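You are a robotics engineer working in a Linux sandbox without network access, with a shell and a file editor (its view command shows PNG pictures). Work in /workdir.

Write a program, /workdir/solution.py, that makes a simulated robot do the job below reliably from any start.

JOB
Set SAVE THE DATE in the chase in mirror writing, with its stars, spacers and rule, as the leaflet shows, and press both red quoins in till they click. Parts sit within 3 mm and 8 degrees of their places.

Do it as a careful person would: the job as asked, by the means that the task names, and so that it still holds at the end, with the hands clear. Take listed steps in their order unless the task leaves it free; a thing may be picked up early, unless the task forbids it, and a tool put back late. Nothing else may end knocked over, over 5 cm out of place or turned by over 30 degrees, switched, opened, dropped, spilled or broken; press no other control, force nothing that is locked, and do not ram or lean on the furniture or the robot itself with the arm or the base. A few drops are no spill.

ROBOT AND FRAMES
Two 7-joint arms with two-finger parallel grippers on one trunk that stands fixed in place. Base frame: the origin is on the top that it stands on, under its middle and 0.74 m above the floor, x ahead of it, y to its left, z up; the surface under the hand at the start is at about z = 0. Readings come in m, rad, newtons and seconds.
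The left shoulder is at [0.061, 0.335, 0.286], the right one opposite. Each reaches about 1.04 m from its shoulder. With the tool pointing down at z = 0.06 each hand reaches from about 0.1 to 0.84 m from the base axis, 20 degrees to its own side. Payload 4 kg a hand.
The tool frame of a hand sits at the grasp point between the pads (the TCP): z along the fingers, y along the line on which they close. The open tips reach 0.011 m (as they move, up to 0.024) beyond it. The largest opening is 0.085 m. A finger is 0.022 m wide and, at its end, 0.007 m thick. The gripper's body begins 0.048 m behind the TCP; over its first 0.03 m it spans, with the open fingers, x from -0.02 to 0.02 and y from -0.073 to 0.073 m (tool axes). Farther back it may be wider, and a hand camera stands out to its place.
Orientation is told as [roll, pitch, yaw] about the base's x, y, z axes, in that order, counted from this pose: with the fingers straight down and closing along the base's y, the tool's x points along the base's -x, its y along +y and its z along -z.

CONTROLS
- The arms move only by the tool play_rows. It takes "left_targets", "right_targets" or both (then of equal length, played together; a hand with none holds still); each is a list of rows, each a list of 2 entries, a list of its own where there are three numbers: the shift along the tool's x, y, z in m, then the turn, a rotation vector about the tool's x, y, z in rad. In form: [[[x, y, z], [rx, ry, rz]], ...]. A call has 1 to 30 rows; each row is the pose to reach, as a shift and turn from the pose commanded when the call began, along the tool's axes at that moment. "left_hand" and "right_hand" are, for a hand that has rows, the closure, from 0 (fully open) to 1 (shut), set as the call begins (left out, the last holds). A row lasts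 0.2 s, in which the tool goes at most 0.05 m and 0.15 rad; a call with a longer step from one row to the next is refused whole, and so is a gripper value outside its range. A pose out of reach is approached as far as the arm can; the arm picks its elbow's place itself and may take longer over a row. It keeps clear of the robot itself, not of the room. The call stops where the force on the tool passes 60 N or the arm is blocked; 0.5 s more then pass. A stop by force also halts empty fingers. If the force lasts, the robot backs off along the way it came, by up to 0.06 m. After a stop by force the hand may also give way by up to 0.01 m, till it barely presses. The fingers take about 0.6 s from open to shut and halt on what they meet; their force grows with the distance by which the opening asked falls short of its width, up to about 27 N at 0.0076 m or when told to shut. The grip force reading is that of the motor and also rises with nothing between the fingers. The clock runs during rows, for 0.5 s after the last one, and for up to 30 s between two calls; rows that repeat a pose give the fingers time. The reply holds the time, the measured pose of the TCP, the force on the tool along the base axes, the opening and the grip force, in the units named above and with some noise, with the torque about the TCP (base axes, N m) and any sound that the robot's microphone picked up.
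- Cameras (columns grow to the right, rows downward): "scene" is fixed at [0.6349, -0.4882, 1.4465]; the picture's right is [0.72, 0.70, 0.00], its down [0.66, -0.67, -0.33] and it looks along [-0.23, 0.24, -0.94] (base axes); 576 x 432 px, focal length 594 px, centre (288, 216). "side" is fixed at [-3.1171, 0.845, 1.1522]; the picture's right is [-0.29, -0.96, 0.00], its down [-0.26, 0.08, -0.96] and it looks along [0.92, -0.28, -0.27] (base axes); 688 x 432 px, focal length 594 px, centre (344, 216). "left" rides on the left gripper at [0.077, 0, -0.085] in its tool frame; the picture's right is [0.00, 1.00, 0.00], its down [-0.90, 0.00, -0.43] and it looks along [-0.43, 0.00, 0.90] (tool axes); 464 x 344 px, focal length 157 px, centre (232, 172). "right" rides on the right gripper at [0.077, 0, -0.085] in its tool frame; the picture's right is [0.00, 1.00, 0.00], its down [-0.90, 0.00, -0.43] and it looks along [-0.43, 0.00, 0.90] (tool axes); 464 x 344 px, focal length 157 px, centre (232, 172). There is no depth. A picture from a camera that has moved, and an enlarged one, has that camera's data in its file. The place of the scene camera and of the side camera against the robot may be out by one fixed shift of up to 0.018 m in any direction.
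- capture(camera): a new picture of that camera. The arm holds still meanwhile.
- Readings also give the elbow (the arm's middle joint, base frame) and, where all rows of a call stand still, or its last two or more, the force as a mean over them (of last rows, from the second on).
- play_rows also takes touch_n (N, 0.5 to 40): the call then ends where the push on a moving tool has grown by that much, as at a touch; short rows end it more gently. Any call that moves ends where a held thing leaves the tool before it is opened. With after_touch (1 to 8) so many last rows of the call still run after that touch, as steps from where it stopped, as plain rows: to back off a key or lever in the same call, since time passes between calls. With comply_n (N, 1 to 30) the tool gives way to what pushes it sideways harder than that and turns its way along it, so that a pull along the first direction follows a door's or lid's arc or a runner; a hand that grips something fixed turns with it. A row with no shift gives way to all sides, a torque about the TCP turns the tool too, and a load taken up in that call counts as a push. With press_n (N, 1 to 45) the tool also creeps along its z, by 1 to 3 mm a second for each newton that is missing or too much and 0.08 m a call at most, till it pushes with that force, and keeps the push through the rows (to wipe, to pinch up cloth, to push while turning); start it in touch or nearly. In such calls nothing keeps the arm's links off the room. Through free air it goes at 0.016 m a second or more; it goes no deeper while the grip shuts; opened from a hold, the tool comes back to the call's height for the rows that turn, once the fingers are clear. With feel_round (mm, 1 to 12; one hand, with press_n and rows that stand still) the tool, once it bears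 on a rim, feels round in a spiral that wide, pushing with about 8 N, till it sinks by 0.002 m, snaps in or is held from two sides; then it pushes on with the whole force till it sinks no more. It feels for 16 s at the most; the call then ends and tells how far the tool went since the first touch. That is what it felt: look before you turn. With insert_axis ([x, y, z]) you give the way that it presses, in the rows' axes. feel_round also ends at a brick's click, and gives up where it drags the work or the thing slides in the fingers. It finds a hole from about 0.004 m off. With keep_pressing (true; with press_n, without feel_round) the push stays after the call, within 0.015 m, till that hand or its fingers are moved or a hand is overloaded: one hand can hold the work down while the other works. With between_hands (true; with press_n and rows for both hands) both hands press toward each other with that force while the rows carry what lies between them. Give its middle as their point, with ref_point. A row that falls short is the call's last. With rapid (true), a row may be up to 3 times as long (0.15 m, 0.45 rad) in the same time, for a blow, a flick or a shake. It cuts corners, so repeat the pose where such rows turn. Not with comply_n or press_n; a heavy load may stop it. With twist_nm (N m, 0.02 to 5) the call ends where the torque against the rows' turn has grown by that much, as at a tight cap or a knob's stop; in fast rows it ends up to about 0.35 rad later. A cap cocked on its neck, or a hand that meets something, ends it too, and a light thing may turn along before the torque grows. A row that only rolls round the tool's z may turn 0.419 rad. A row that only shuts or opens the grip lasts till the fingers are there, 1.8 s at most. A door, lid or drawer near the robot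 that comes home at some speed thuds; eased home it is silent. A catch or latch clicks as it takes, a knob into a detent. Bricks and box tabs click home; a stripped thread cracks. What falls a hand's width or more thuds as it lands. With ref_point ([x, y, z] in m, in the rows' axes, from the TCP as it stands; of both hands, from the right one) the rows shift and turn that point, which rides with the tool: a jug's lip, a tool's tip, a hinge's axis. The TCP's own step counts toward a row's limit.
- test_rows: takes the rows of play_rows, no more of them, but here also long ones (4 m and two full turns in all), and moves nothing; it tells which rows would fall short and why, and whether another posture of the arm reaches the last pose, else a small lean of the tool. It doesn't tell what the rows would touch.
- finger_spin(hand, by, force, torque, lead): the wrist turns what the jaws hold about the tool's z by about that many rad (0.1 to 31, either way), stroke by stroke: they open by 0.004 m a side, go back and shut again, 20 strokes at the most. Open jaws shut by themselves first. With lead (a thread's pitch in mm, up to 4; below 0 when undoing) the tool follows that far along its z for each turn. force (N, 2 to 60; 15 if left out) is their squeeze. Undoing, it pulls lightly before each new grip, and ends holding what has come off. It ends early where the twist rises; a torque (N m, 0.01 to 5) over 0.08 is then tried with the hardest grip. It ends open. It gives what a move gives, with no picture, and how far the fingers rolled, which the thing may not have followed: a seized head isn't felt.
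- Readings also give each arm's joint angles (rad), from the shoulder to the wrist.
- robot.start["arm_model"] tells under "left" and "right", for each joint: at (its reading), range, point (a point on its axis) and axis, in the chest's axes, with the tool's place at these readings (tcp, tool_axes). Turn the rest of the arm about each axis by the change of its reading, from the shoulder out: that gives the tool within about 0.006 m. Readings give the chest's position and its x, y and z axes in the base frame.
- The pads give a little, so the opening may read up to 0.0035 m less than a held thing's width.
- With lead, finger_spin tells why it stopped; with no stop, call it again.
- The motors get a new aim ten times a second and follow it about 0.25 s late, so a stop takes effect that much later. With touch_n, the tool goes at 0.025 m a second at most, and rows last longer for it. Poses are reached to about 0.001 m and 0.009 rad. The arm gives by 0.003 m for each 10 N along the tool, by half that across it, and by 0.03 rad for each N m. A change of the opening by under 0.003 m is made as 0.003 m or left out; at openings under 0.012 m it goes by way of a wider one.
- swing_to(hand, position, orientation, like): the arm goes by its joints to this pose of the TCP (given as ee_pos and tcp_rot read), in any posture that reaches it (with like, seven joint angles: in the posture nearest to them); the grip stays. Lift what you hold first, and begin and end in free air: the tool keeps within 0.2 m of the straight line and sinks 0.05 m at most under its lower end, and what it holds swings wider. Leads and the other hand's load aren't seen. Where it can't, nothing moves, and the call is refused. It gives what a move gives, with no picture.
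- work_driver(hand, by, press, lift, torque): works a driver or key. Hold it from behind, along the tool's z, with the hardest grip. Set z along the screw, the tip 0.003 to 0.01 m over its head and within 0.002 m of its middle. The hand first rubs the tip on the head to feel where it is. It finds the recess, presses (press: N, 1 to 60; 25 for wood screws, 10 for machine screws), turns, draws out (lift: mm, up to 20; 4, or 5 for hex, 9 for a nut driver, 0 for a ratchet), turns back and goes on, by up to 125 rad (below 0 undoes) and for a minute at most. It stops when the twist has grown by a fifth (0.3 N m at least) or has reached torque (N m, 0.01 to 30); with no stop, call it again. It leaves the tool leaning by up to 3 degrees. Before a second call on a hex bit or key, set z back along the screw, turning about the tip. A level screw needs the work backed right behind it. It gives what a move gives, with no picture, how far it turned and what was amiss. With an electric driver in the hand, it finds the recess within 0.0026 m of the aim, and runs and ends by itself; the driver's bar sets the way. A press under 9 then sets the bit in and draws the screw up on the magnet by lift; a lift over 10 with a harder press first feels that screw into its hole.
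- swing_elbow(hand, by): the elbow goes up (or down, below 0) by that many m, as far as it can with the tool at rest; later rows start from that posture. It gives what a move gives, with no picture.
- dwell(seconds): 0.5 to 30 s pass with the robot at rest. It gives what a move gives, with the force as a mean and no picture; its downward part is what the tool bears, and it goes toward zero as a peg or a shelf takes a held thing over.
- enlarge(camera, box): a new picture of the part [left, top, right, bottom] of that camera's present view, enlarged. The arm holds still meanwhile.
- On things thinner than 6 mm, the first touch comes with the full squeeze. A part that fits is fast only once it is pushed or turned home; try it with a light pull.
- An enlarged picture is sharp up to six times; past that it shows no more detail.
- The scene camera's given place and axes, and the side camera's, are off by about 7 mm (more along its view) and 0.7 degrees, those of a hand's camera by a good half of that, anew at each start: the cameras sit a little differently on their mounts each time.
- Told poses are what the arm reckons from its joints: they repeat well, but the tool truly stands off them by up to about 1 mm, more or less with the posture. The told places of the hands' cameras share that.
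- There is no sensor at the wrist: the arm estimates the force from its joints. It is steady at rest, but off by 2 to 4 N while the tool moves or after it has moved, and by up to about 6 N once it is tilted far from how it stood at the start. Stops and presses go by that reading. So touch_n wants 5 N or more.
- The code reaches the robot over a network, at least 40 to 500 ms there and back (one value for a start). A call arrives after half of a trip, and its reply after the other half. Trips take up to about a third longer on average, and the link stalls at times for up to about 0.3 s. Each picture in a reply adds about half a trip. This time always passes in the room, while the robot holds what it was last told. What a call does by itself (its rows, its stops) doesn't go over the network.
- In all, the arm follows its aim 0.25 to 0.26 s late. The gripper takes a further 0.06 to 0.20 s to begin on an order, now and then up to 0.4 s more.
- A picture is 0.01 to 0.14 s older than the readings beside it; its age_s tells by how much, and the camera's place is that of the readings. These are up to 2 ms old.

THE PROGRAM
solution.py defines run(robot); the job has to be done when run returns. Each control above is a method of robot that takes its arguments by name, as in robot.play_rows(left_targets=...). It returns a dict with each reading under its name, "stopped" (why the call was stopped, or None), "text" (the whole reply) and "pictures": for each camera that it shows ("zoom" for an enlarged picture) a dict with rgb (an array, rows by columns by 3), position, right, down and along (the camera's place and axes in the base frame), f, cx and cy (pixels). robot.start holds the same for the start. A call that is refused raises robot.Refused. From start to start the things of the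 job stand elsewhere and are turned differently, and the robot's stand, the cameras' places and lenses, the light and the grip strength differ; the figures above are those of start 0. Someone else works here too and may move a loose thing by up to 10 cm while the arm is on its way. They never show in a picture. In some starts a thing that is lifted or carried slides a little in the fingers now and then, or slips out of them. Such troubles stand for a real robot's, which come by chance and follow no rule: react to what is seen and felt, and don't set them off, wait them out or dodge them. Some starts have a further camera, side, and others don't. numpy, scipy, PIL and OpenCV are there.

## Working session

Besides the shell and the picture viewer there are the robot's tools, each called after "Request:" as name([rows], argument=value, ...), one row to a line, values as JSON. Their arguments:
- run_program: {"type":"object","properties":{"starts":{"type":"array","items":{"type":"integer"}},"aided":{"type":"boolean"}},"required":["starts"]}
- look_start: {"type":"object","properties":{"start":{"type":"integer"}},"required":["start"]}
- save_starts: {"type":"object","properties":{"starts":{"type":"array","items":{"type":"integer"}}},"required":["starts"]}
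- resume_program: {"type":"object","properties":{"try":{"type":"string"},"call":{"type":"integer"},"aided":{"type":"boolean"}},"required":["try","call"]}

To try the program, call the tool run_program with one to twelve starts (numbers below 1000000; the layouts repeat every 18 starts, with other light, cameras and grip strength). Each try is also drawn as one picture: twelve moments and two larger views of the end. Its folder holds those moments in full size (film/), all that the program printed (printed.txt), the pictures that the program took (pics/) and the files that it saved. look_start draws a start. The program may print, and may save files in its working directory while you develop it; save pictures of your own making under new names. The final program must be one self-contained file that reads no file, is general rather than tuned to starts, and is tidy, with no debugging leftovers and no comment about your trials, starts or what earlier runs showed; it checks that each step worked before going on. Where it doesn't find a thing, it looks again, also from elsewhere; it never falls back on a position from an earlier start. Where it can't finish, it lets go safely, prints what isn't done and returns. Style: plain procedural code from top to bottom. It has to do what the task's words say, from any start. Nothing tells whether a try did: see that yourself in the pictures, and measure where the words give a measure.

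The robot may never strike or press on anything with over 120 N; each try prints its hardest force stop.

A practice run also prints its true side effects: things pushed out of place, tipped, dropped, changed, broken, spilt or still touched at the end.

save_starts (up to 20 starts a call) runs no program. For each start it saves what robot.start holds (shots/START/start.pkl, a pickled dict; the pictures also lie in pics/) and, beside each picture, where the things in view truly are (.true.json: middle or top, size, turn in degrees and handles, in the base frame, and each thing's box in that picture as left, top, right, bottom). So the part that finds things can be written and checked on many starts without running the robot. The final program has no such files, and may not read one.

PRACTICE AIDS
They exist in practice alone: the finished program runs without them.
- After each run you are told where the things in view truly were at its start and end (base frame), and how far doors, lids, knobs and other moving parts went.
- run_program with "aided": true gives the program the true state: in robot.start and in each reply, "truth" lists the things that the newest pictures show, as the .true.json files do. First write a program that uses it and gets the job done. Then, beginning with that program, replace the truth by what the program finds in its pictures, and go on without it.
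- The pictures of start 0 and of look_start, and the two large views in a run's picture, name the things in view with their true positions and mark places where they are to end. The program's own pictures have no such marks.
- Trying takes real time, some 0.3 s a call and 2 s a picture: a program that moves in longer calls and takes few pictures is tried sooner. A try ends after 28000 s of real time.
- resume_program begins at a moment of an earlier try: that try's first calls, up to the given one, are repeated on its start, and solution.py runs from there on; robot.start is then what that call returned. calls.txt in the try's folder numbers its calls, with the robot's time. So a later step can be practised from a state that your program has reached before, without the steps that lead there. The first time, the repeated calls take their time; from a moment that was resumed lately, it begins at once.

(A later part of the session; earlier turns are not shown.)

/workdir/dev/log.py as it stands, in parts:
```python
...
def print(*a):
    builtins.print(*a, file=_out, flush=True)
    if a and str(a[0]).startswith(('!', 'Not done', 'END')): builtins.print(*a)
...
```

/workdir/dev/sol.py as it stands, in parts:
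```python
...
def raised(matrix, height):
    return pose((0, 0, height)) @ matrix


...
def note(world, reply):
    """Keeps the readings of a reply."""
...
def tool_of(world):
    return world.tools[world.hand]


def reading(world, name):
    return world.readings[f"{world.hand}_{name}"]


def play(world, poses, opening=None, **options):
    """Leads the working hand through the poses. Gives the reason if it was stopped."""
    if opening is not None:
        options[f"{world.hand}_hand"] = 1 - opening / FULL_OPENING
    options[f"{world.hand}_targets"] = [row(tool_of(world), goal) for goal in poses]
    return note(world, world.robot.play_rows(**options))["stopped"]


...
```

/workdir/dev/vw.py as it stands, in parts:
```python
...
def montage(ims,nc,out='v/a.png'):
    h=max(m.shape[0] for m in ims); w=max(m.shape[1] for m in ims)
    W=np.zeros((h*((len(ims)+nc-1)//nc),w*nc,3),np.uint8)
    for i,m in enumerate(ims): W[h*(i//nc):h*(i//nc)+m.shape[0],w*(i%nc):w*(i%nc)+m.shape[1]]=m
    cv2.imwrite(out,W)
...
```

```bash
cd /workdir && cat src/e_plan.py src/f_job.py dev/log.py dev/build.py dev/vw.py
```

```text
# ---------------------------------------------------------------------------------- planning

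def forme():
    """The places in the chase, in the order in which the leaflet fills them."""
    z = CHANNEL_FLOOR + BODY - CHASE_TOP
    places, quoins = [], []
    for y, kinds in ROWS:
        x = CHANNEL_END
        for kind in kinds:
            places.append(SimpleNamespace(kind=kind, pose=pose((x - WIDTH[kind] / 2, y, z))))
            x -= WIDTH[kind]
        quoins.append(SimpleNamespace(kind="quoin", pose=pose(((x - CHANNEL_END) / 2, y, z))))
    return places + [SimpleNamespace(kind="rule", pose=pose((0, 0, z)))] + quoins


def lifted(place):
    """The pose of a part at the height at which it is carried."""
    return raised(place, CARRY_HEIGHT + BODY - place[2, 3])


def grasp_pose(kind, turn, lean):
    """The tool's pose in the frame of a part, with the pads kept back from its leading face."""
    length, across = (DEPTH[kind], WIDTH[kind]) if turn % np.pi else (WIDTH[kind], DEPTH[kind])
    tool = tool_pose((0, 0, PAD * abs(math.sin(lean)) - BITE), turn, lean) @ pose((0, 0, -TIP))
    if not turn % np.pi:
        lead = PAD * math.cos(lean) + BITE * max(math.tan(lean * math.cos(turn)), 0)
        tool[0, 3] += min(length / 2 - 0.001 - lead, 0)
    return tool, across


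def effort(world, hand, place, grasp):
    """How awkward it is for a hand to hold a part at a pose, and above it."""
    tools = [place @ grasp, lifted(place) @ grasp]
    return max(strain(hand, tool) for tool in tools) + 40 * intrusion(world, tools[0])


def finger_room(world, part, grasp, across):
    """The gap between the opened fingers and the nearest other part."""
    tips = part.pose @ grasp @ pose((0, 0, TIP))
    fingers = apply(tips, [(x, side * (across / 2 + y), 0) for x in np.linspace(-PAD, PAD, 5)
                           for side in (-1, 1) for y in (0.001, 0.007, 0.014)])
    gaps = [0.01]
    for other in world.loose:
        if 0.005 < apart(other.pose, part.pose) < 0.1:
            beyond = np.abs(apply(np.linalg.inv(other.pose), fingers)[:, :2]) - [WIDTH[other.kind] / 2, DEPTH[other.kind] / 2]
            gaps.append(beyond.max(axis=1).min())
    return min(gaps)


def grips(world, part, turns, leans):
    """The ways in which either hand can pick up a part, cheapest first."""
    options = []
    for hand, turn, lean in product(SIDE, turns, leans):
        grasp, across = grasp_pose(part.kind, turn, lean)
        cost = effort(world, hand, part.pose, grasp) + 8 * abs(lean) + 0.2 * (hand != world.hand)
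        if cost < np.inf:
            cost += 500 * max(0.003 - finger_room(world, part, grasp, across), 0)
            cost += 3 * sum(hand == old.hand and turn == old.turn and abs(lean - old.lean) < 0.12
                            and apart(part.pose, old.pose) < 0.01 for old in world.failed)
            options.append(SimpleNamespace(hand=hand, turn=turn, lean=lean, grasp=grasp, across=across,
                                           cost=cost, kind=part.kind, pose=part.pose, spot=None))
    return sorted(options, key=lambda grip: grip.cost)


def direct_grips(world, part, target):
    """The ways to carry a part straight to its place, cheapest first."""
    options = grips(world, part, (0, np.pi), np.linspace(-0.35, 0.35, 15))
    for grip in options:
        grip.cost += effort(world, grip.hand, target, grip.grasp)
    return sorted((grip for grip in options if grip.cost < np.inf), key=lambda grip: grip.cost)


def free_spots(world, kind, near):
    """Poses in which a part can be stood on the table or in a tray, the nearest first."""
    radius = max(WIDTH[kind] / 2 + 0.015, 0.036)
    points = [point + [0, 0, z + BODY] for z, room in world.floors.items()
              for point in MAP_POINTS[::5, ::5][room[::5, ::5] > radius]]
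    points = [point for point in points if math.dist(point[:2], world.chase[:2, 3]) > 0.125 + radius
              and all(math.dist(point[:2], part.pose[:2, 3]) > radius + WIDTH[part.kind] / 2 + 0.006
                      for part in world.loose)]
    points.sort(key=lambda point: math.dist(point[:2], near[:2]))
    return [pose(point, yaw) for point in points[::max(len(points) // 80, 1)] for yaw in np.arange(8) * np.pi / 4]


def relay_grips(world, part, target):
    """The ways to carry a part to a free spot from which it can be taken to its place."""
    turns = (0, np.pi) if part.kind == "rule" else np.arange(4) * np.pi / 2
    firsts = grips(world, part, turns, np.linspace(-0.6, 0.6, 13))[:3]
    seconds = grips(world, SimpleNamespace(kind=part.kind, pose=target), (0, np.pi), np.linspace(-0.35, 0.35, 15))[:4]
    options = []
    for spot in free_spots(world, part.kind, target[:3, 3]) if seconds else []:
        onward = min(effort(world, grip.hand, spot, grip.grasp) + 8 * abs(grip.lean) for grip in seconds)
        for grip in firsts if onward < np.inf else []:
            cost = grip.cost + effort(world, grip.hand, spot, grip.grasp) + onward + 3 + apart(spot, part.pose)
            options.append(SimpleNamespace(**vars(grip) | {"cost": cost, "spot": spot}))
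    return [grip for grip in options if grip.cost < np.inf]


def choose_grip(world, place):
    """Which loose part is to fill a place, and how to take it."""
    target = world.chase @ place.pose
    parts = [part for part in world.loose if part.kind == place.kind]
    parts = [part for part in parts if on_chase(world.chase, part.pose[:3, 3])] or parts
    options = []
    for plan in (direct_grips, relay_grips):
        if min((grip.cost for grip in options), default=np.inf) > 5:
            for part, flip in product(parts, [np.eye(4)] + [HALF_TURN] * (place.kind in PLAIN)):
                kept, part.pose = part.pose, part.pose @ flip
                options += plan(world, part, target)
                part.pose = kept
    if not options:
        raise Stuck(f"there is no way to bring the {place.kind} to its place")
    return min(options, key=lambda grip: grip.cost)


# ---------------------------------------------------------------------------------- handling

def sight(world, kind, expected):
    """Looks closely for a loose part where it is expected. Gives its pose, or None."""
    if kind == "rule":
        view = look(world, corners(expected, 0.16, 0.06))
        rough = find_rule(view, expected[:2, 3], (0.24, 0.24))
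        found, support = (None, 0) if rough is None else fit_rule(view, rough)
        seen = [SimpleNamespace(kind="rule", pose=found)] if support > 0.5 else []
    else:
        seen = find_blocks(look(world, corners(expected, 0.06, 0.06)), expected[:3, 3], 0.04, world.chase)
    stale = [part for part in world.loose if apart(part.pose, expected) < 0.005]
    remember(world, seen)
    world.loose = [part for part in world.loose if all(part is not old for old in stale)]
    for part in seen:
        if part.kind == kind and apart(part.pose, expected) < 0.03:
            reverse = kind in SYMMETRIC and part.pose[:2, 0] @ expected[:2, 0] < 0
            return part.pose @ HALF_TURN if reverse else part.pose
    return None


def take(world, grip):
    """Picks up a part, after a last look at it."""
    travel(world, grip.hand, lifted(grip.pose) @ grip.grasp, opening=grip.across + 0.014)
    found = sight(world, grip.kind, grip.pose)
    if found is None:
        raise Mishap(f"the {grip.kind} is not where it was")
    print(f"  seen {grip.kind} off {np.round((np.linalg.inv(grip.pose) @ found)[:3, 3] * 1000, 1)} turn {np.degrees(wrap(heading(found) - heading(grip.pose))):.1f}")  #D
    if apart(found, grip.pose) > 0.015 or abs(wrap(heading(found) - heading(grip.pose))) > 0.15:
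        raise Mishap(f"the {grip.kind} has moved")
    if apart(found, grip.pose) > 0.005:
        move(world, lifted(found) @ grip.grasp)
    goal = found @ grip.grasp
    if feel(world, goal, 9):
        raise Mishap(f"the fingers met something above the {grip.kind}")
    width = set_fingers(world, 0)
    print(f"  gripped {width} err {np.round(np.array(row(goal, tool_of(world))) * 1000, 1).tolist()}")  #D
    world.held = SimpleNamespace(kind=grip.kind, across=grip.across, pose=np.linalg.inv(tool_of(world)) @ found)
    if not is_holding(world):
        raise Mishap(f"the fingers did not close on the {grip.kind}")
    forget(world, found)
    move(world, lifted(found) @ grip.grasp, 0.015)


def is_holding(world):
    return world.held is not None and -0.005 < reading(world, "grip_width") - world.held.across < 0.002


def locate_chase(world):
    """Measures where the chase is from the hand's present pose."""
    view = look(world, corners(world.chase, *np.add(CHASE_SIZE, 0.02)))
    found, support = fit(view, "chase", world.chase, reaches=(0.008, 0.004, 0.002, 0.001))
    print(f"  chase off {np.round((np.linalg.inv(world.chase) @ found)[:2, 3] * 1000, 2)} turn {np.degrees(wrap(heading(found) - heading(world.chase))):.2f} support {support:.2f}")  #D
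    if support < 0.2:
        raise Mishap("the chase is not where it was")
    world.chase = found


def locate_held(world):
    """Measures how the part sits in the fingers, where it may have sunk and tilted."""
    held = world.held
    expected = tool_of(world) @ held.pose
    if held.kind == "rule":
        view = look(world, corners(expected, 0.15, 0.02))
        found, support = fit_rule(view, expected)
        f6, s6 = fit(view, held.kind, found, (0, 1, 2, 4, 5))  #D
        print(f"  held6 {np.round(np.array(row(expected, f6)) * 1000, 1).tolist()} support {s6:.2f}")  #D
    else:
        view = look(world, corners(raised(expected, -0.003), 0.04, 0.04))
        found, support = max((fit(view, held.kind, raised(expected, -sunk), (1, 2, 5), (0.001, 0.0007))
                              for sunk in np.arange(-0.0015, 0.007, 0.0015)), key=lambda result: result[1])
        tilted, more = fit(view, held.kind, found, (1, 2, 4, 5))
        print(f"  tilted {np.round(np.array(row(expected, tilted)) * 1000, 1).tolist()} support {more:.2f}")  #D
        if more > support + 0.05 and abs(row(found, tilted)[1][1]) > 0.06:
            found, support = tilted, more
    print(f"  held {np.round(np.array(row(expected, found)) * 1000, 1).tolist()} support {support:.2f} in tool y {(np.linalg.inv(tool_of(world)) @ found)[1, 3] * 1000:.2f}")  #D
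    if support < 0.4:
        raise Mishap(f"the {held.kind} is not seen in the fingers")
    held.pose = np.linalg.inv(tool_of(world)) @ found
    held.pose[1, 3] = np.clip(held.pose[1, 3], -0.0004, 0.0004)


def holding_at(world, place):
    """The tool pose that has the held part at a pose."""
    return place @ np.linalg.inv(world.held.pose)


def held_error(world, place):
    return np.array(row(place, tool_of(world) @ world.held.pose))


def let_go(world):
    """Opens the fingers a little and lifts them off the part."""
    held, world.held = world.held, None
    set_fingers(world, held.across + 0.008)
    move(world, raised(tool_of(world), 0.04), 0.02)


def lower(world, entry, seated):
    """Lowers the held part into the chase till it is no higher than seated above its place.
    Where it catches on the rim, it is tried a little to either side."""
    for aside in (0, 0.001, -0.001, 0.002, -0.002):
        aim = entry @ pose((0, aside, 0))
        mouth = raised(aim, CHASE_TOP - CHANNEL_FLOOR + 0.003)
        if feel(world, holding_at(world, mouth), 9) and held_error(world, mouth)[0, 2] > 0.002:
            raise Mishap(f"something is in the way of the {world.held.kind}")
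        print(f"  mouth {np.round(held_error(world, mouth) * 1000, 1).tolist()}")  #D
        touched = feel(world, holding_at(world, raised(aim, -0.002)), 7, 0.002)
        for _ in range(3):
            height = held_error(world, entry)[0, 2]
            print(f"  down {touched} {np.round(held_error(world, entry) * 1000, 1).tolist()} F {reading(world, 'wrist_force')}")  #D
            if not is_holding(world):
                raise Mishap(f"the {world.held.kind} has left the fingers")
            if height < seated:
                return
            touched = feel(world, raised(tool_of(world), -height - 0.002), 11, 0.002)
            if held_error(world, entry)[0, 2] > max(height - 0.0005, seated):
                print(f"  stays {np.round(held_error(world, entry) * 1000, 1).tolist()}")  #D
                break
        move(world, raised(tool_of(world), CHASE_TOP - CHANNEL_FLOOR + 0.003 - held_error(world, entry)[0, 2]))
    raise Mishap(f"the {world.held.kind} does not go in")


def put(world, place):
    """Sets the held part into the chase, a little short of its place, and slides it home."""
    slides = place.kind not in ("rule", "quoin")
    gap = pose((-0.004 * slides, 0, 0))
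    travel(world, world.hand, holding_at(world, lifted(world.chase @ place.pose @ gap)), 0.03)
    locate_chase(world)
    locate_held(world)
    home = world.chase @ place.pose
    lower(world, home @ gap, 0.0075 if place.kind == "quoin" else 0.004)
    if slides:
        start = raised(tool_of(world), 0.001)
        goal = pose(home[:3, 0] * (0.001 - held_error(world, home)[0, 0])) @ start
        touched = play(world, [start] + glide(world.hand, start, goal, 0.0015), touch_n=9)
        print(f"  slid {touched is not None} {np.round(held_error(world, home) * 1000, 1).tolist()} F {reading(world, 'wrist_force')}")  #D
    let_go(world)


def check(world, place):
    home = world.chase @ place.pose
    if place.kind == "rule":
        found, support = fit_rule(look(world, corners(home, 0.15, 0.04)), home)
    else:
        found, support = fit(look(world, corners(home, 0.06, 0.05)), place.kind, home)
    print(f"  check {np.round(np.array(row(home, found)) * 1000, 1).tolist()} support {support:.2f}")  #D


def press(world, place):
    home = world.chase @ place.pose
    yaw, lean, _ = angles(np.linalg.inv(home) @ tool_of(world))
    set_fingers(world, 0)
    goal = home @ tool_pose((-0.003, 0, TIP), yaw, 0)
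    move(world, raised(goal, 0.015))
    for force in (7, 12, 12, 12):
        touched = feel(world, raised(goal, -0.012), force, 0.001)
        print(f"  press {touched} z {(tool_of(world)[2, 3] - goal[2, 3]) * 1000:.1f} {[line for line in world.readings['text'].splitlines() if 'ee_pos' not in line and 'joint' not in line and not line.startswith('right' if world.hand == 'left' else 'left')]}")  #D
    move(world, raised(goal, 0.04))
    set_fingers(world, 0.04)
    check(world, place)


def set_down(world, spot):
    """Stands the held part on a free spot."""
    kind = world.held.kind
    travel(world, world.hand, holding_at(world, lifted(spot)), 0.03)
    feel(world, holding_at(world, raised(spot, -0.003)), 7)
    if held_error(world, spot)[0, 2] > 0.005:
        world.loose.append(SimpleNamespace(kind="O", pose=spot))
        raise Mishap("the spot is not free")
    let_go(world)
    remember(world, [SimpleNamespace(kind=kind, pose=spot)])


def recover(world):
    """After a mishap: frees the hand, then looks at the ground where it happened."""
    point = apply(tool_of(world), (0, 0, TIP))
    if is_holding(world):
        move(world, raised(tool_of(world), max(0.06 - point[2], 0)), 0.015)
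        grasp = np.linalg.inv(world.held.pose)
        set_down(world, min(free_spots(world, world.held.kind, point),
                            key=lambda spot: effort(world, world.hand, spot, grasp) + math.dist(spot[:3, 3], point)))
        return
    world.held = None
    if point[2] < 0.04:
        set_fingers(world, max(reading(world, "grip_width") + 0.008, 0.02))
        move(world, raised(tool_of(world), 0.06 - point[2]), 0.015)
    scan(world, point)


def fill(world, place):
    """Brings a part of the right kind to a place, trying afresh after each mishap."""
    mishap = None
    for _ in range(10):
        try:
            if mishap:
                recover(world)
            mishap = None
            search(world, place.kind, tool_of(world)[:3, 3])
            grip = choose_grip(world, place)
            print(f"{place.kind}: {grip.hand} cost {grip.cost:.2f} lean {grip.lean:.2f} turn {grip.turn:.1f} relay {grip.spot is not None} clock {world.readings['clock']}")  #D
            world.failed.append(grip)
            take(world, grip)
            if grip.spot is not None:
                set_down(world, grip.spot)
                continue
            put(world, place)
            check(world, place)
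            world.failed = []
            return
        except Mishap as reason:
            print(f"! mishap at {world.readings['clock']}: {reason}")  #D
            mishap = reason
    raise Stuck(f"the {place.kind} cannot be set")


def new_world(robot):
    world = SimpleNamespace(robot=robot, hand=None, held=None, chase=None, room=None, tools={}, cameras={},
                            trays=[], loose=[], done=[], failed=[])
    note(world, robot.start)
    for hand in SIDE:
        camera = make_view(robot.start["pictures"][hand], np.eye(4), 1)
        camera.on_tool = np.linalg.inv(world.tools[hand]) @ camera.told
        camera.size = np.array(camera.rgb.shape[1::-1])
        camera.mount, camera.gains = np.eye(4), 1
        world.cameras[hand] = camera
    return world


def run(robot):
    world = new_world(robot)
    raise_hands(world)
    survey(world)
    for place in forme():
        fill(world, place)
        if place.kind == "quoin":
            press(world, place)
        world.done.append(place)
    park(world)


import pickle, sys, time, traceback, builtins
_LOG = []
_out = open('log.txt', 'w')
def print(*a):
    builtins.print(*a, file=_out, flush=True)
    if a and str(a[0]).startswith(('!', 'Not done', 'END')): builtins.print(*a)
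_look, _run = look, run
def look(world, points=None):
    v = _look(world, points)
    c = world.cameras[world.hand]
    _LOG.append(dict(tag=sys._getframe(1).f_code.co_name, h=world.hand, told=v.told, pose=v.pose, f=v.f, centre=v.centre, gains=c.gains,
                     jpg=cv2.imencode('.png', np.round(v.rgb / c.gains).astype(np.uint8))[1], tool=tool_of(world), chase=world.chase,
                     held=world.held and dict(vars(world.held)), points=points, done=len(world.done)))
    print(f"    [pic {len(_LOG) - 1} {_LOG[-1]['tag']}]")
    return v
def run(robot):
    t = time.time()
    try:
        _run(robot)
    except Exception:
        print('!', traceback.format_exc()[-900:])
    pickle.dump(_LOG, open('log.pkl', 'wb'))
    print('END real', round(time.time() - t), 'pictures', len(_LOG))
import sys,glob,re
s=''.join(open(f).read() for f in sorted(glob.glob('/workdir/src/[a-z]_*.py'))).replace('@@GLYPHS@@',open('/workdir/dev/glyphs.txt').read())
open('/workdir/dev/sol.py','w').write(s.rstrip()+'\n')
if len(sys.argv)>1:
    if 'clean' in sys.argv: s=''.join(l for l in s.splitlines(True) if not l.rstrip().endswith('#D'))
    extra=''.join(open(f).read() for f in sys.argv[1:] if f!='clean')
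    open('/workdir/solution.py','w').write(s.rstrip()+'\n'+extra)
"python3 dev/vw.py run regex ncols scale [out]"
import sys,pickle,re,cv2,glob,numpy as np
from types import SimpleNamespace
def load(run): return pickle.load(open(sorted(glob.glob(f'/workdir/runs/{run}/log.pkl')+glob.glob(f'/workdir/runs/{run}_*/log.pkl'))[0],'rb'))
def view(e): return SimpleNamespace(told=e['told'],pose=e['pose'],f=e['f'],centre=e['centre'],shades={},rgb=(cv2.imdecode(e['jpg'],1)*e['gains']).astype(np.float32))
def montage(ims,nc,out='v/a.png'):
    h=max(m.shape[0] for m in ims); w=max(m.shape[1] for m in ims)
    W=np.zeros((h*((len(ims)+nc-1)//nc),w*nc,3),np.uint8)
    for i,m in enumerate(ims): W[h*(i//nc):h*(i//nc)+m.shape[0],w*(i%nc):w*(i%nc)+m.shape[1]]=m
    cv2.imwrite(out,W)
if __name__=='__main__':
    L=load(sys.argv[1]); pat=sys.argv[2]; nc=int(sys.argv[3]); sc=float(sys.argv[4]); ims=[]
    for i,e in enumerate(L):
        if re.fullmatch(pat,e['tag']) or re.fullmatch(pat,str(i)):
            m=cv2.resize(np.ascontiguousarray(cv2.imdecode(e['jpg'],1)[...,::-1]),None,fx=sc,fy=sc,interpolation=cv2.INTER_AREA if sc<1 else cv2.INTER_CUBIC)
            cv2.putText(m,f"{i} {e['tag']}",(3,14),0,0.5,(0,255,0),1); ims.append(m)
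    montage(ims,nc,*sys.argv[5:])
```

View /workdir/start0/pics/000_scene.png

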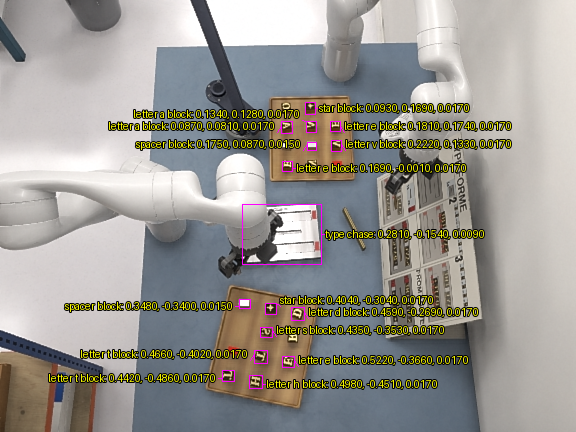

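```bash
cd /workdir && ls runs/ && ls runs/011_start10 && grep -n -A200 '^rule' runs/011_start10/log.txt | cut -c1-220 | head -120; cat shots/0/pics/*scene*.true.json | head -c 3000
```

```text
002_start1
003_start1
004_start1
005_start1
006_start1
008_start14
009_start1
010_start1
010_start10
011_start1
011_start10
011_start5
011_start8
calls.txt
film
film.png
log.pkl
log.txt
pics
printed.txt
solution.py
301:rule: left cost 0.00 lean 0.00 turn 3.1 relay False clock 459.4
302-   travel left [ 0.473 -0.021  0.082] sag 0.003 q [0.682, 0.787, -0.035, 1.447, 0.035, 0.918, 1.347]
303-    [pic 82 sight]
304-  seen rule off [4.8 4.5 0. ] turn 0.1
305-  gripped 0.0081 err [[0.1, -0.5, -0.8], [-3.0, 2.0, 0.4]]
306-   travel left [ 0.332 -0.022  0.083] sag 0.000 q [0.983, 0.606, 0.115, 1.827, -0.11, 0.712, 0.752]
307-    [pic 83 locate_chase]
308-  chase off [-0.03 -0.  ] turn -0.05 support 0.51
309-    [pic 84 locate_held]
310-  held6 [[-2.7, -0.1, -6.1], [0.0, 71.3, 0.0]] support 0.83
311-  held [[-0.3, -0.1, 0.0], [-0.0, -0.0, -0.4]] support 0.79 in tool y 0.58
312-  mouth [[0.0, 0.5, -1.1], [-2.0, -1.0, -2.1]]
313-  down False [[0.5, 0.1, -0.1], [1.0, -2.0, 2.9]] F [2.1, -0.7, 0.5]
314-    [pic 85 check]
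315-  check [[0.2, -0.2, 0.0], [0.0, 0.0, 1.6]] support 0.92
316-quoin: left cost 0.00 lean 0.00 turn 3.1 relay False clock 476.9
317-   travel left [0.394 0.177 0.082] sag 0.000 q [0.408, 0.492, -0.024, 2.082, 0.024, 0.571, 1.532]
318-    [pic 86 sight]
319-  seen quoin off [1.  0.1 0. ] turn -0.1
320-  gripped 0.0252 err [[-0.1, -0.3, 0.5], [3.0, -0.0, -0.8]]
321-   travel left [0.373 0.064 0.081] sag 0.001 q [0.773, 0.559, 0.105, 1.946, -0.096, 0.642, 0.946]
322-    [pic 87 locate_chase]
323-  chase off [-0.09 -0.07] turn 0.06 support 0.49
324-    [pic 88 locate_held]
325-  tilted [[0.0, -0.3, -2.3], [2.3, 447.1, -10.2]] support 0.57
326-  held [[0.0, -0.3, -2.3], [2.3, 447.1, -10.2]] support 0.57 in tool y 0.59
327-  mouth [[-1.3, 0.8, 3.0], [4.0, -1.9, 2.3]]
328-  down True [[-1.4, 1.4, 16.3], [2.1, 2.1, 3.5]] F [-0.3, 1.3, 1.8]
329-  stays [[-1.3, 1.0, 16.4], [2.1, 4.1, 2.5]]
330-! mishap at 493.5: something is in the way of the quoin
331-   travel left [ 0.448 -0.14   0.08 ] sag 0.126 q [1.684, 1.159, 1.258, 1.536, -0.976, 0.88, -0.358]
332-quoin: left cost 0.16 lean 0.00 turn 3.1 relay False clock 507.3
333-   travel left [ 0.456 -0.14   0.082] sag 0.002 q [0.859, 0.93, -0.021, 1.126, 0.019, 1.089, -0.883]
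334-    [pic 89 sight]
335-! mishap at 508.9: the quoin is not where it was
336-   travel right [ 0.427 -0.192  0.21 ] sag 0.001 q [0.358, 0.307, 0.002, 1.826, 0.0, 1.014, 0.705]
337-    [pic 90 scan]
338-quoin: right cost 0.80 lean -0.05 turn 0.0 relay False clock 517.1
339-   travel right [ 0.272 -0.409  0.082] sag 0.004 q [-0.047, 0.326, 0.456, 2.489, -0.433, 0.431, -0.243]
340-    [pic 91 sight]
341-  seen quoin off [-0.7  0.5  0. ] turn 0.2
342-  gripped 0.0252 err [[0.1, -0.1, -0.4], [0.0, 6.0, 0.4]]
343-   travel right [0.372 0.065 0.083] sag 0.003 q [0.81, 0.738, -0.18, 1.566, 0.192, 0.892, 0.513]
344-    [pic 92 locate_chase]
345-  chase off [0.69 0.38] turn -0.39 support 0.60
346-    [pic 93 locate_held]
347-  tilted [[0.0, -0.4, 0.7], [0.0, -9.8, 0.4]] support 0.80
348-  held [[0.0, -0.4, 0.7], [-0.0, 0.0, 0.2]] support 0.80 in tool y -0.28
349-  mouth [[-0.9, 0.5, 0.5], [-0.0, 1.0, 7.8]]
350-  down False [[-1.4, 0.0, 2.0], [2.0, 5.0, -1.1]] F [-1.4, 2.1, 7.4]
351-    [pic 94 check]
352-  check [[-0.1, -0.0, 0.0], [0.0, 0.0, 0.8]] support 0.99
353-  press True z 1.0 ['clock: 548.7', 'right_tcp_rot: [-0.004, 0.0, -1.564]', 'right_wrist_force: [1.0, -0.8, 2.5]', 'right_moment: [0.04, 0.49, -0.06]', 'right_grip_width: 0.0', 'right_finger_force: 32.5', 'right_elbo
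354-  press True z 1.0 ['clock: 551.1', 'right_tcp_rot: [0.002, 0.002, -1.564]', 'right_wrist_force: [0.8, 0.1, 1.8]', 'right_moment: [-0.11, 0.28, -0.12]', 'right_grip_width: 0.0', 'right_finger_force: 32.2', 'right_elb
355-  press True z 0.9 ['clock: 553.5', 'right_tcp_rot: [0.002, 0.0, -1.566]', 'right_wrist_force: [-0.4, -1.1, 2.3]', 'right_moment: [-0.11, 0.3, 0.11]', 'right_grip_width: 0.0', 'right_finger_force: 33.2', 'right_elbow
356-  press True z 0.9 ['clock: 555.8', 'right_tcp_rot: [0.002, 0.0, -1.564]', 'right_wrist_force: [0.1, -0.7, 1.8]', 'right_moment: [-0.17, 0.18, 0.01]', 'right_grip_width: 0.0', 'right_finger_force: 32.6', 'right_elbow
357-    [pic 95 check]
358-  check [[-0.7, 0.5, 0.0], [0.0, 0.0, 2.2]] support 0.99
359-   travel right [ 0.358 -0.04   0.21 ] sag 0.003 q [0.579, 0.372, -0.26, 1.744, 0.112, 1.042, 0.665]
360-    [pic 96 scan]
361-   travel right [ 0.335 -0.082  0.21 ] sag 0.002 q [0.499, 0.279, -0.284, 1.883, 0.086, 0.995, 0.801]
362-    [pic 97 scan]
363-   travel left [0.304 0.139 0.21 ] sag 0.000 q [0.642, 0.131, -0.014, 2.065, -0.005, 0.948, -1.007]
364-    [pic 98 scan]
365-   travel left [0.16  0.024 0.21 ] sag 0.001 q [1.002, 0.169, -0.29, 2.028, 0.066, 0.948, -1.25]
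366-    [pic 99 scan]
367-   travel right [ 0.356 -0.18   0.21 ] sag 0.001 q [0.426, 0.18, -0.051, 2.0, 0.016, 0.965, 1.012]
368-    [pic 100 scan]
369-quoin: right cost 0.00 lean 0.00 turn 0.0 relay False clock 579.3
370-   travel right [ 0.444 -0.139  0.082] sag 0.003 q [0.653, 0.592, 0.279, 1.888, -0.239, 0.691, -0.236]
371-    [pic 101 sight]
372-! mishap at 582.9: the quoin is not where it was
373-   travel right [ 0.385 -0.139  0.21 ] sag 0.001 q [0.794, 0.274, 0.332, 1.885, -0.103, 0.997, -0.421]
374-    [pic 102 scan]
375-   travel right [ 0.3   -0.125  0.21 ] sag 0.001 q [0.93, 0.14, 0.257, 2.054, -0.042, 0.951, -0.576]
376-    [pic 103 scan]
377-   travel right [ 0.305 -0.236  0.21 ] sag -0.000 q [0.754, 0.012, 0.405, 2.196, -0.005, 0.935, -0.752]
378-    [pic 104 scan]
379-quoin: left cost 0.20 lean 0.00 turn 3.1 relay False clock 588.4
380-   travel left [ 0.437 -0.143  0.082] sag 0.001 q [0.895, 0.908, -0.003, 1.171, 0.003, 1.066, -0.897]
381-    [pic 105 sight]
382-! mishap at 596.9: the quoin is not where it was
383-   travel right [ 0.379 -0.125  0.21 ] sag 0.001 q [0.559, 0.279, -0.01, 1.864, 0.005, 0.998, -0.876]
384-    [pic 106 scan]
385-   travel right [ 0.302 -0.104  0.21 ] sag 0.001 q [0.684, 0.178, -0.075, 2.007, 0.019, 0.955, -1.03]
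386-    [pic 107 scan]
387-   travel right [ 0.273 -0.013  0.21 ] sag 0.001 q [0.859, 0.291, -0.154, 1.852, 0.054, 1.005, -1.201]
388-    [pic 108 scan]
389-quoin: left cost 1.03 lean 0.00 turn 0.0 relay False clock 608.8
390-   travel left [ 0.443 -0.137  0.082] sag 0.000 q [0.878, 0.902, -0.007, 1.185, 0.007, 1.054, -0.883]
391-    [pic 109 sight]
392-! mishap at 617.3: the quoin is not where it was
393-   travel right [ 0.396 -0.099  0.21 ] sag 0.000 q [0.602, 0.337, 0.005, 1.778, -0.003, 1.026, -1.272]
394-    [pic 110 scan]
395-   travel right [ 0.313 -0.083  0.21 ] sag 0.000 q [0.733, 0.223, -0.042, 1.944, 0.01, 0.972, -1.445]
396-    [pic 111 scan]
397-   travel right [0.282 0.011 0.21 ] sag 0.002 q [0.915, 0.344, -0.103, 1.777, 0.044, 1.026, -1.627]
398-    [pic 112 scan]
399-   travel right [0.315 0.06  0.21 ] sag 0.000 q [0.944, 0.461, -0.066, 1.585, 0.033, 1.098, -1.74]
400-    [pic 113 scan]
401-   travel right [ 0.355 -0.2    0.21 ] sag -0.000 q [0.585, 0.152, 0.202, 2.044, -0.042, 0.948, -1.847]
402-    [pic 114 scan]
403-quoin: right cost 1.20 lean 0.15 turn 0.0 relay False clock 635.0
404-   travel right [ 0.442 -0.144  0.083] sag 0.001 q [0.447, 0.527, -0.084, 2.023, 0.264, 0.482, -0.754]
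405-    [pic 115 sight]
406-! mishap at 638.4: the quoin is not where it was
407-   travel right [ 0.385 -0.142  0.21 ] sag 0.001 q [0.344, 0.279, -0.213, 1.876, 0.063, 0.99, -0.6]
408-    [pic 116 scan]
409-   travel right [ 0.3   -0.124  0.21 ] sag 0.001 q [0.452, 0.159, -0.286, 2.039, 0.058, 0.953, -0.698]
410-    [pic 117 scan]
411-   travel right [ 0.305 -0.236  0.21 ] sag 0.001 q [0.253, 0.026, -0.113, 2.18, 0.005, 0.935, -0.773]
412-    [pic 118 scan]
413-quoin: right cost 1.29 lean 0.00 turn 3.1 relay False clock 643.9
414-   travel right [ 0.437 -0.143  0.082] sag 0.002 q [0.347, 0.581, -0.159, 1.906, 0.147, 0.665, -0.6]
415-    [pic 119 sight]
416-! mishap at 646.1: the quoin is not where it was
417-   travel right [ 0.377 -0.143  0.21 ] sag 0.001 q [0.356, 0.264, -0.215, 1.894, 0.063, 0.991, -0.602]
418-    [pic 120 scan]
419-   travel right [ 0.3   -0.124  0.21 ] sag 0.001 q [0.457, 0.155, -0.283, 2.046, 0.058, 0.944, -0.695]
420-    [pic 121 scan]
{"time_s": 0.0, "things": [{"name": "type chase", "centre": [0.281, -0.154, 0.009], "size": [0.21, 0.144, 0.018], "yaw": -132.0, "tilt": 0, "foot_top_z": [0.0, 0.018], "box": [242, 204, 321, 264]}, {"name": "letter s block", "centre": [0.435, -0.353, 0.017], "size": [0.016, 0.025, 0.023], "yaw": -58.0, "tilt": 0, "foot_top_z": [0.005, 0.028], "box": [260, 327, 272, 337]}, {"name": "letter a block", "centre": [0.087, 0.081, 0.017], "size": [0.023, 0.025, 0.023], "yaw": -38.0, "tilt": 0, "foot_top_z": [0.005, 0.028], "box": [281, 121, 292, 133]}, {"name": "letter v block", "centre": [0.222, 0.133, 0.017], "size": [0.023, 0.025, 0.023], "yaw": -48.0, "tilt": 0, "foot_top_z": [0.005, 0.028], "box": [331, 140, 341, 151]}, {"name": "letter e block", "centre": [0.181, 0.174, 0.017], "size": [0.02, 0.025, 0.023], "yaw": -44.0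, "tilt": 0, "foot_top_z": [0.005, 0.028], "box": [330, 121, 340, 131]}, {"name": "spacer block", "centre": [0.348, -0.34, 0.015], "size": [0.016, 0.025, 0.02], "yaw": -48.0, "tilt": 0, "foot_top_z": [0.005, 0.026], "box": [239, 299, 250, 308]}, {"name": "letter t block", "centre": [0.466, -0.402, 0.017], "size": [0.021, 0.025, 0.023], "yaw": -63.0, "tilt": 0, "foot_top_z": [0.005, 0.028], "box": [254, 350, 267, 363]}, {"name": "letter h block", "centre": [0.498, -0.451, 0.017], "size": [0.024, 0.025, 0.023], "yaw": -57.0, "tilt": 0, "foot_top_z": [0.005, 0.028], "box": [249, 375, 262, 388]}, {"name": "letter e block", "centre": [0.522, -0.366, 0.017], "size": [0.02, 0.025, 0.023], "yaw": -58.0, "tilt": 0, "foot_top_z": [0.005, 0.028], "box": [282, 356, 294, 367]}, {"name": "spacer block", "centre": [0.175, 0.087, 0.015], "size": [0.016, 0.025, 0.02], "yaw": -46.0, "tilt": 0, "foot_top_z": [0.005, 0.026], "box": [307, 142, 316, 150]}, {"name": "star block", "centre": [0.093, 0.169, 0.017], "size": [0.023, 0.025, 0.023], "yaw": -40.0, "tilt": 0, "foot_top_z": [0.005, 0.028], "box": [305, 102, 315, 114]}, {"name": "letter d block", "centre": [0.459, -0.269, 0.017], "size": [0.021, 0.025, 0.023], "yaw": -66.0, "tilt": 0, "foot_top_z": [0.005, 0.028], "box": [291, 307, 304, 320]}, {"name": "letter a block", "centre": [0.134, 0.128, 0.017], "size": [0.023, 0.025, 0.023], "yaw": -51.0, "tilt": 0, "foot_top_z": [0.005, 0.028], "box": [306, 121, 316, 132]}, {"name": "letter t block", "centre": [0.442, -0.486, 0.017], "size": [0.021, 0.025, 0.023], "yaw": -51.0, "tilt": 0, "foot_top_z": [0.005, 0.028], "box": [222, 370, 234, 381]}, {"name": "letter e block", "centre": [0.169, -0.001, 0.017], "size": [0.02, 0.025, 0.023], "yaw": -51.0, "tilt": 0, "foot_top_z": [0.005, 0.028], "box":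 [282, 161, 292, 171]}, {"name": "star block", "centre": [0.404, -0.304, 0.017], "size": [0.023, 0.025, 0.023], "yaw": -49.0, "tilt": 0, "foot_top_z": [0.005, 0.028], "box": [265, 303, 276, 314]}]}
```

```bash
cd /workdir && python3 dev/vw.py 011_start10 '86|88|89|90|91|93|94|95|100|101|105|109' 4 0.8; ls v/ | head -50; ls runs/002_start1/pics | head -40
```

```text
a.png
b.png
scenes0.png
scenes1.png
scenes2.png
000_left.json
000_left.png
000_right.json
000_right.png
000_scene.json
000_scene.png
000_side.json
000_side.png
```

View /workdir/v/a.png

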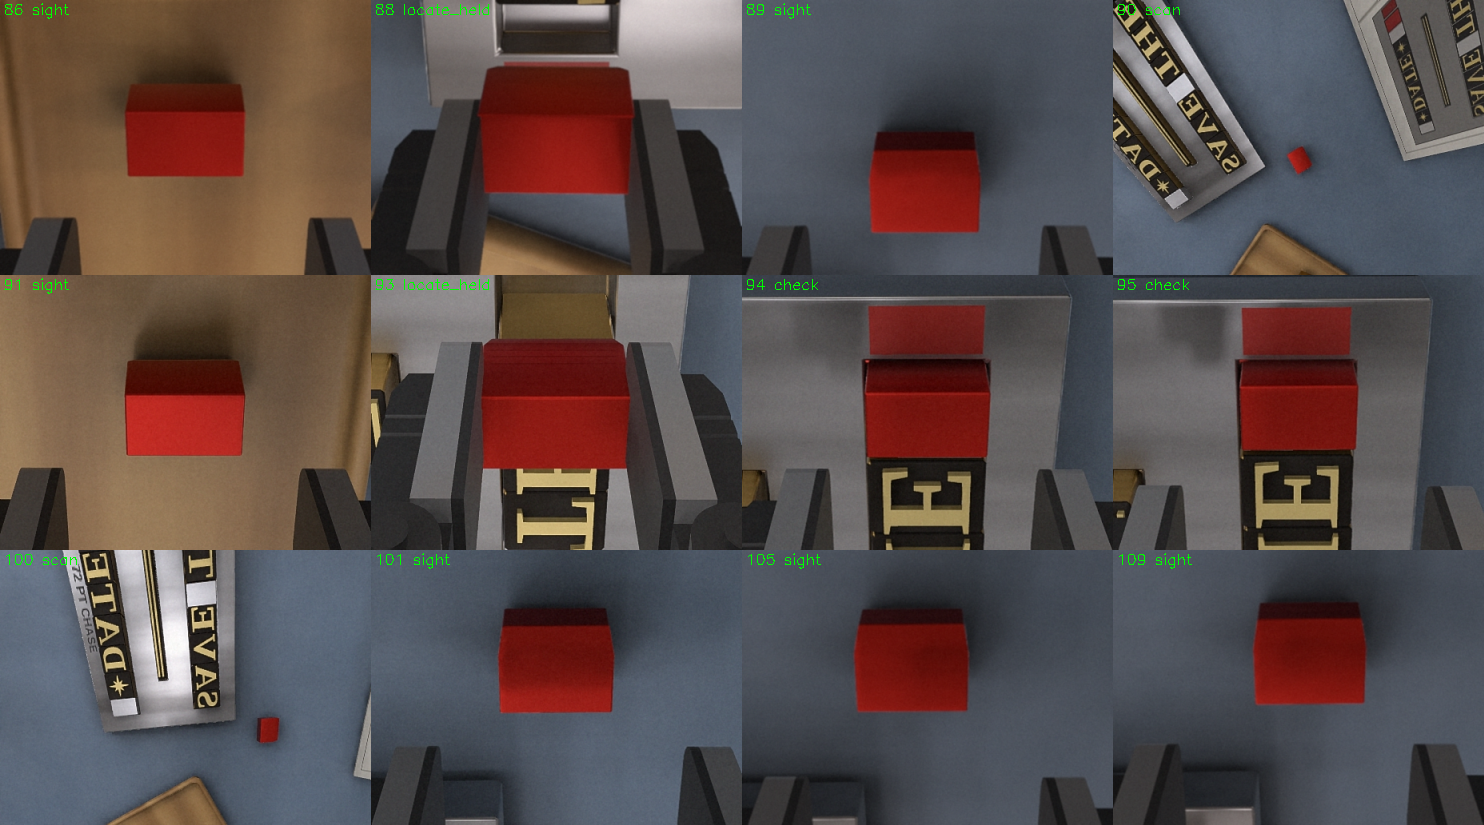

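```bash
cd /workdir && sed -n '353,354p' runs/011_start10/log.txt; grep -n -i 'click\|sound\|heard' -r runs/*/calls.txt runs/*/printed.txt runs/*/log.txt | cut -c1-200 | head; head -c 1500 runs/011_start10/calls.txt; echo; ls runs/00[2-6]*/pics | head -80; ls dev
```

```text
  press True z 1.0 ['clock: 548.7', 'right_tcp_rot: [-0.004, 0.0, -1.564]', 'right_wrist_force: [1.0, -0.8, 2.5]', 'right_moment: [0.04, 0.49, -0.06]', 'right_grip_width: 0.0', 'right_finger_force: 32.5', 'right_elbow: [0.2729, -0.131, 0.5889]', 'chest position: [0.0, -0.0001, 0.2859]', 'chest axes: [[1.0, 0.0, 0.0], [0.0, 1.0, 0.0], [0.0, 0.0, 1.0]]', 'head pan, tilt: [-0.065, 1.047]', "stopped in row 18 (right hand): the force on the tool changed by as much as was asked; the commanded pose now lies on the row's line, as far along as the tool got"]
  press True z 1.0 ['clock: 551.1', 'right_tcp_rot: [0.002, 0.002, -1.564]', 'right_wrist_force: [0.8, 0.1, 1.8]', 'right_moment: [-0.11, 0.28, -0.12]', 'right_grip_width: 0.0', 'right_finger_force: 32.2', 'right_elbow: [0.2721, -0.1309, 0.5901]', 'chest position: [0.0, -0.0001, 0.2859]', 'chest axes: [[1.0, 0.0, 0.0], [0.0, 1.0, 0.0], [0.0, 0.0, 1.0]]', 'head pan, tilt: [-0.065, 1.047]', "stopped in row 9 (right hand): the force on the tool changed by as much as was asked; the commanded pose now lies on the row's line, as far along as the tool got"]
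1 2.2 s play_rows
2 3.1 s swing_elbow
3 8.3 s swing_to
4 8.3 s capture
5 10.6 s play_rows
6 11.4 s swing_elbow
7 15.4 s swing_to
8 15.4 s capture
9 18.3 s play_rows
10 21.2 s swing_to
11 21.3 s capture
12 25.2 s play_rows
13 25.2 s enlarge
14 27.6 s play_rows
15 27.6 s enlarge
16 29.8 s play_rows
17 29.9 s enlarge
18 31.8 s play_rows
19 31.9 s enlarge
20 34.2 s play_rows
21 34.2 s enlarge
22 36.5 s play_rows
23 36.5 s enlarge
24 39.6 s play_rows
25 42.0 s swing_to
26 44.1 s play_rows
27 46.4 s swing_to
28 48.0 s play_rows
29 48.0 s enlarge
30 50.5 s play_rows
31 50.6 s enlarge
32 53.0 s play_rows
33 53.1 s enlarge
34 55.0 s play_rows
35 55.1 s enlarge
36 57.4 s play_rows
37 57.5 s enlarge
38 59.6 s play_rows
39 59.7 s enlarge
40 66.2 s play_rows
41 68.4 s play_rows
42 68.4 s enlarge
43 71.1 s play_rows
44 72.7 s play_rows
45 74.1 s play_rows
46 76.5 s play_rows
47 76.6 s enlarge
48 76.7 s enlarge
49 78.5 s play_rows
50 80.7 s play_rows
51 82.3 s play_rows
52 83.5 s play_rows
53 84.9 s play_rows
54 85.0 s enlarge
55 87.0 s play_rows
56 89.2 s swing_to
57 91.4 s swing_to
58 93.6 s play_rows
59 93.7 s enlarge
60 96.6 s play_rows
61 97.8 s play_rows
62 99.2 s play_rows
63 102.7 s play_rows
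64 102.8 s enlarge
65 102.9 s enlarge
66 104.8 s play_rows
67 107.1 s play_rows
68 108.7 s play_rows
69 109.8 s play_rows
70 111.0 s play_rows
71 111.1 s enlarge
72 113.5 s play_rows
73 113.6 s enlarge
74 116.5 s play_rows
75 117.9 s play_rows
76 119.2 s play_rows
77 122.0 s play_rows
78 122.1 
runs/002_start1/pics:
000_left.json
000_left.png
000_right.json
000_right.png
000_scene.json
000_scene.png
000_side.json
000_side.png

runs/003_start1/pics:
000_left.json
000_left.png
000_right.json
000_right.png
000_scene.json
000_scene.png
000_side.json
000_side.png
001_zoom.json
001_zoom.png
002_zoom.json
002_zoom.png
003_zoom.json
003_zoom.png
004_zoom.json
004_zoom.png
005_zoom.json
005_zoom.png
006_zoom.json
006_zoom.png
007_zoom.json
007_zoom.png
008_zoom.json
008_zoom.png

runs/004_start1/pics:
000_left.json
000_left.png
000_right.json
000_right.png
000_scene.json
000_scene.png
000_side.json
000_side.png
003_right.json
003_right.png
004_zoom.json
004_zoom.png
007_right.json
007_right.png
008_zoom.json
008_zoom.png
009_zoom.json
009_zoom.png
010_zoom.json
010_zoom.png
011_zoom.json
011_zoom.png
014_right.json
014_right.png
015_zoom.json
015_zoom.png
016_zoom.json
016_zoom.png
019_right.json
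019_right.png
020_zoom.json
020_zoom.png
022_zoom.json
022_zoom.png

runs/005_start1/pics:
000_left.json
000_left.png
000_right.json
000_right.png
000_scene.json
000_scene.png
000_side.json
ba1.py
ba2.py
base.py
build.py
col.py
geo.py
glyph.py
glyphs.pkl
glyphs.txt
log.py
m1.py
m2.py
m3.py
ml.py
mont.py
outl.py
plans.py
reach.py
room.py
sol.py
t1.py
t2.py
t3.py
t4.py
t5.py
t6.py
t7.py
vw.py
x1.npy
x2.npy
```

```bash
cd /workdir && python3 - <<'E'
import cv2,glob,sys
sys.path.insert(0,'dev')
from vw import montage
ims=[]
for f in sorted(glob.glob('runs/003_start1/pics/*zoom.png'))+sorted(glob.glob('runs/004_start1/pics/*zoom.png'))[:8]:
    m=cv2.imread(f); m=cv2.resize(m,(360,270),interpolation=cv2.INTER_AREA); cv2.putText(m,f[5:8]+f[-13:-9],(3,14),0,0.5,(0,255,0),1); ims.append(m)
montage(ims,4)
E
```

```text
(no output)
```

View /workdir/v/a.png

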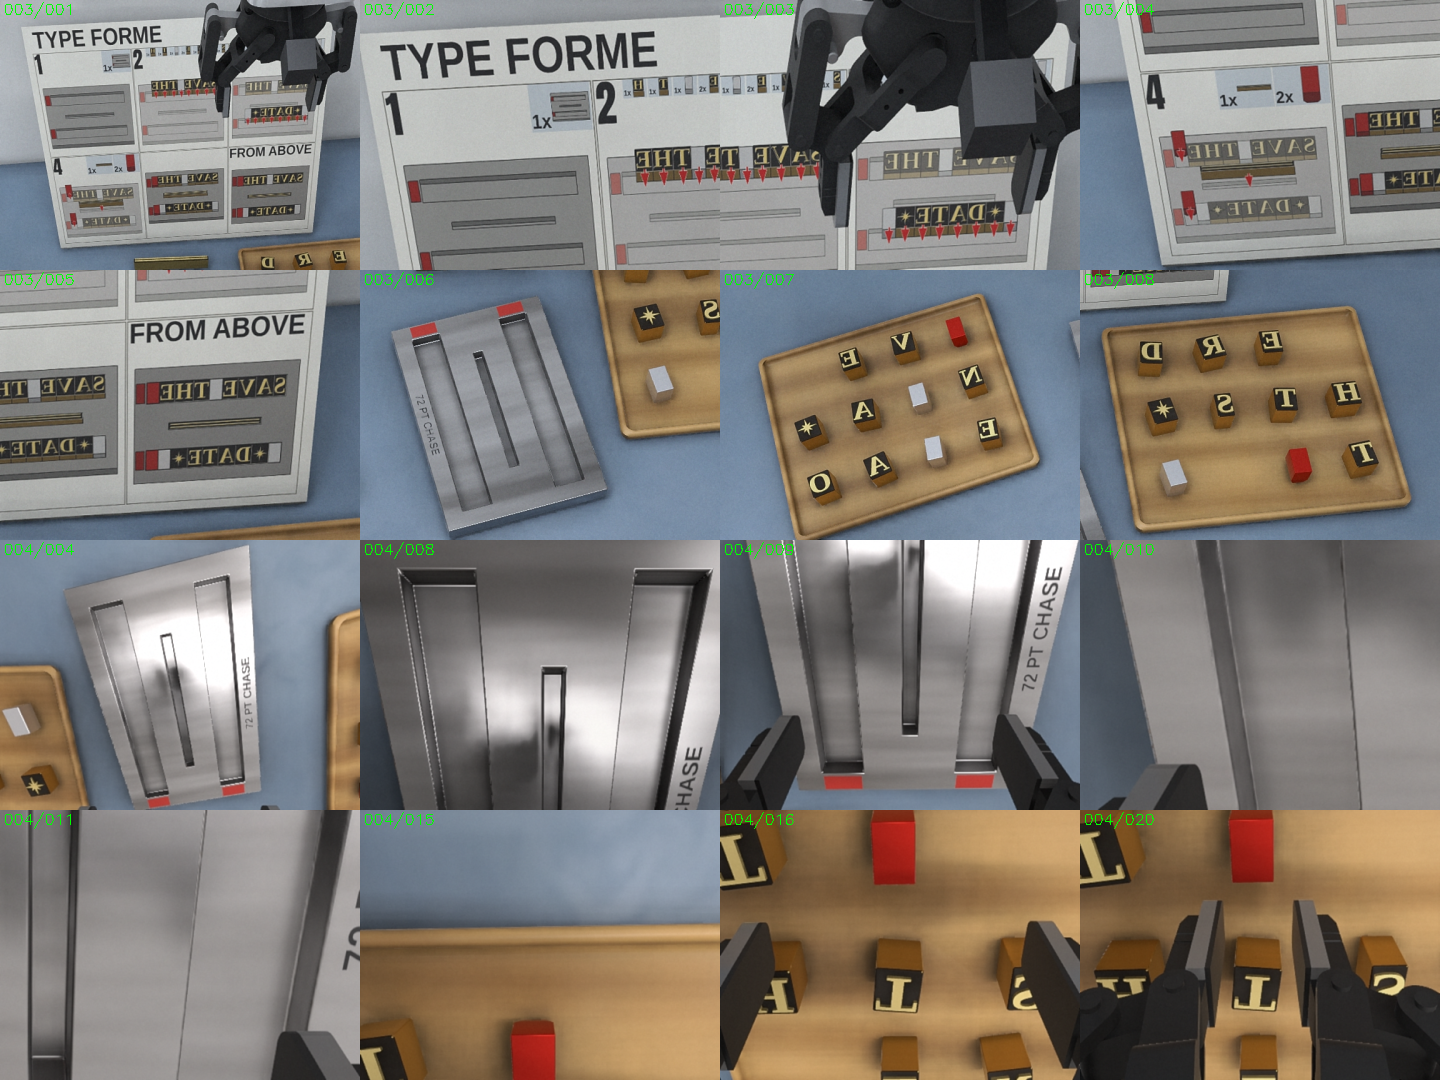

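```bash
cd /workdir && awk '$2>515 && $2<560' runs/011_start10/calls.txt
```

```text
337 515.8 s swing_to
338 517.1 s play_rows
339 517.2 s enlarge
340 522.4 s play_rows
341 522.5 s enlarge
342 525.1 s play_rows
343 526.3 s play_rows
344 527.7 s play_rows
345 532.5 s play_rows
346 534.2 s play_rows
347 534.3 s enlarge
348 534.5 s enlarge
349 536.5 s play_rows
350 538.7 s play_rows
351 540.7 s play_rows
352 542.1 s play_rows
353 542.1 s enlarge
354 543.6 s play_rows
355 544.6 s play_rows
356 548.7 s play_rows
357 551.1 s play_rows
358 553.5 s play_rows
359 555.8 s play_rows
360 556.8 s play_rows
361 558.1 s play_rows
362 558.2 s enlarge
```

```bash
cd /workdir && cat > dev/x_q1.py <<'E'

def said(world):
    keys=('left_','right_','clock','chest','head')
    return [l for l in world.readings['text'].splitlines() if not l.startswith(keys)], [k for k in world.readings if not k.startswith(keys)]
def run(robot):
    world = SimpleNamespace(robot=robot, hand='right', tools={})
    note(world, robot.start)
    z0 = tool_of(world)[2,3]-0.0135
    def rep(t): print(t, f"z {(tool_of(world)[2,3]-z0)*1000:.1f}", reading(world,'wrist_force'), reading(world,'grip_width'), said(world)[0])
    print(said(world))
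    start=tool_of(world)
    for k in range(1,19):
        play(world,[raised(start,-0.001*k)]*3); rep(k)
    play(world,[raised(start,-0.0135)]*3); rep('back')
    for k in range(1,5):
        play(world,[raised(start,-0.0135+0.001*k)]*3); rep(('pull',k))
E
python3 dev/build.py dev/x_q1.py
```

```text
(no output)
```

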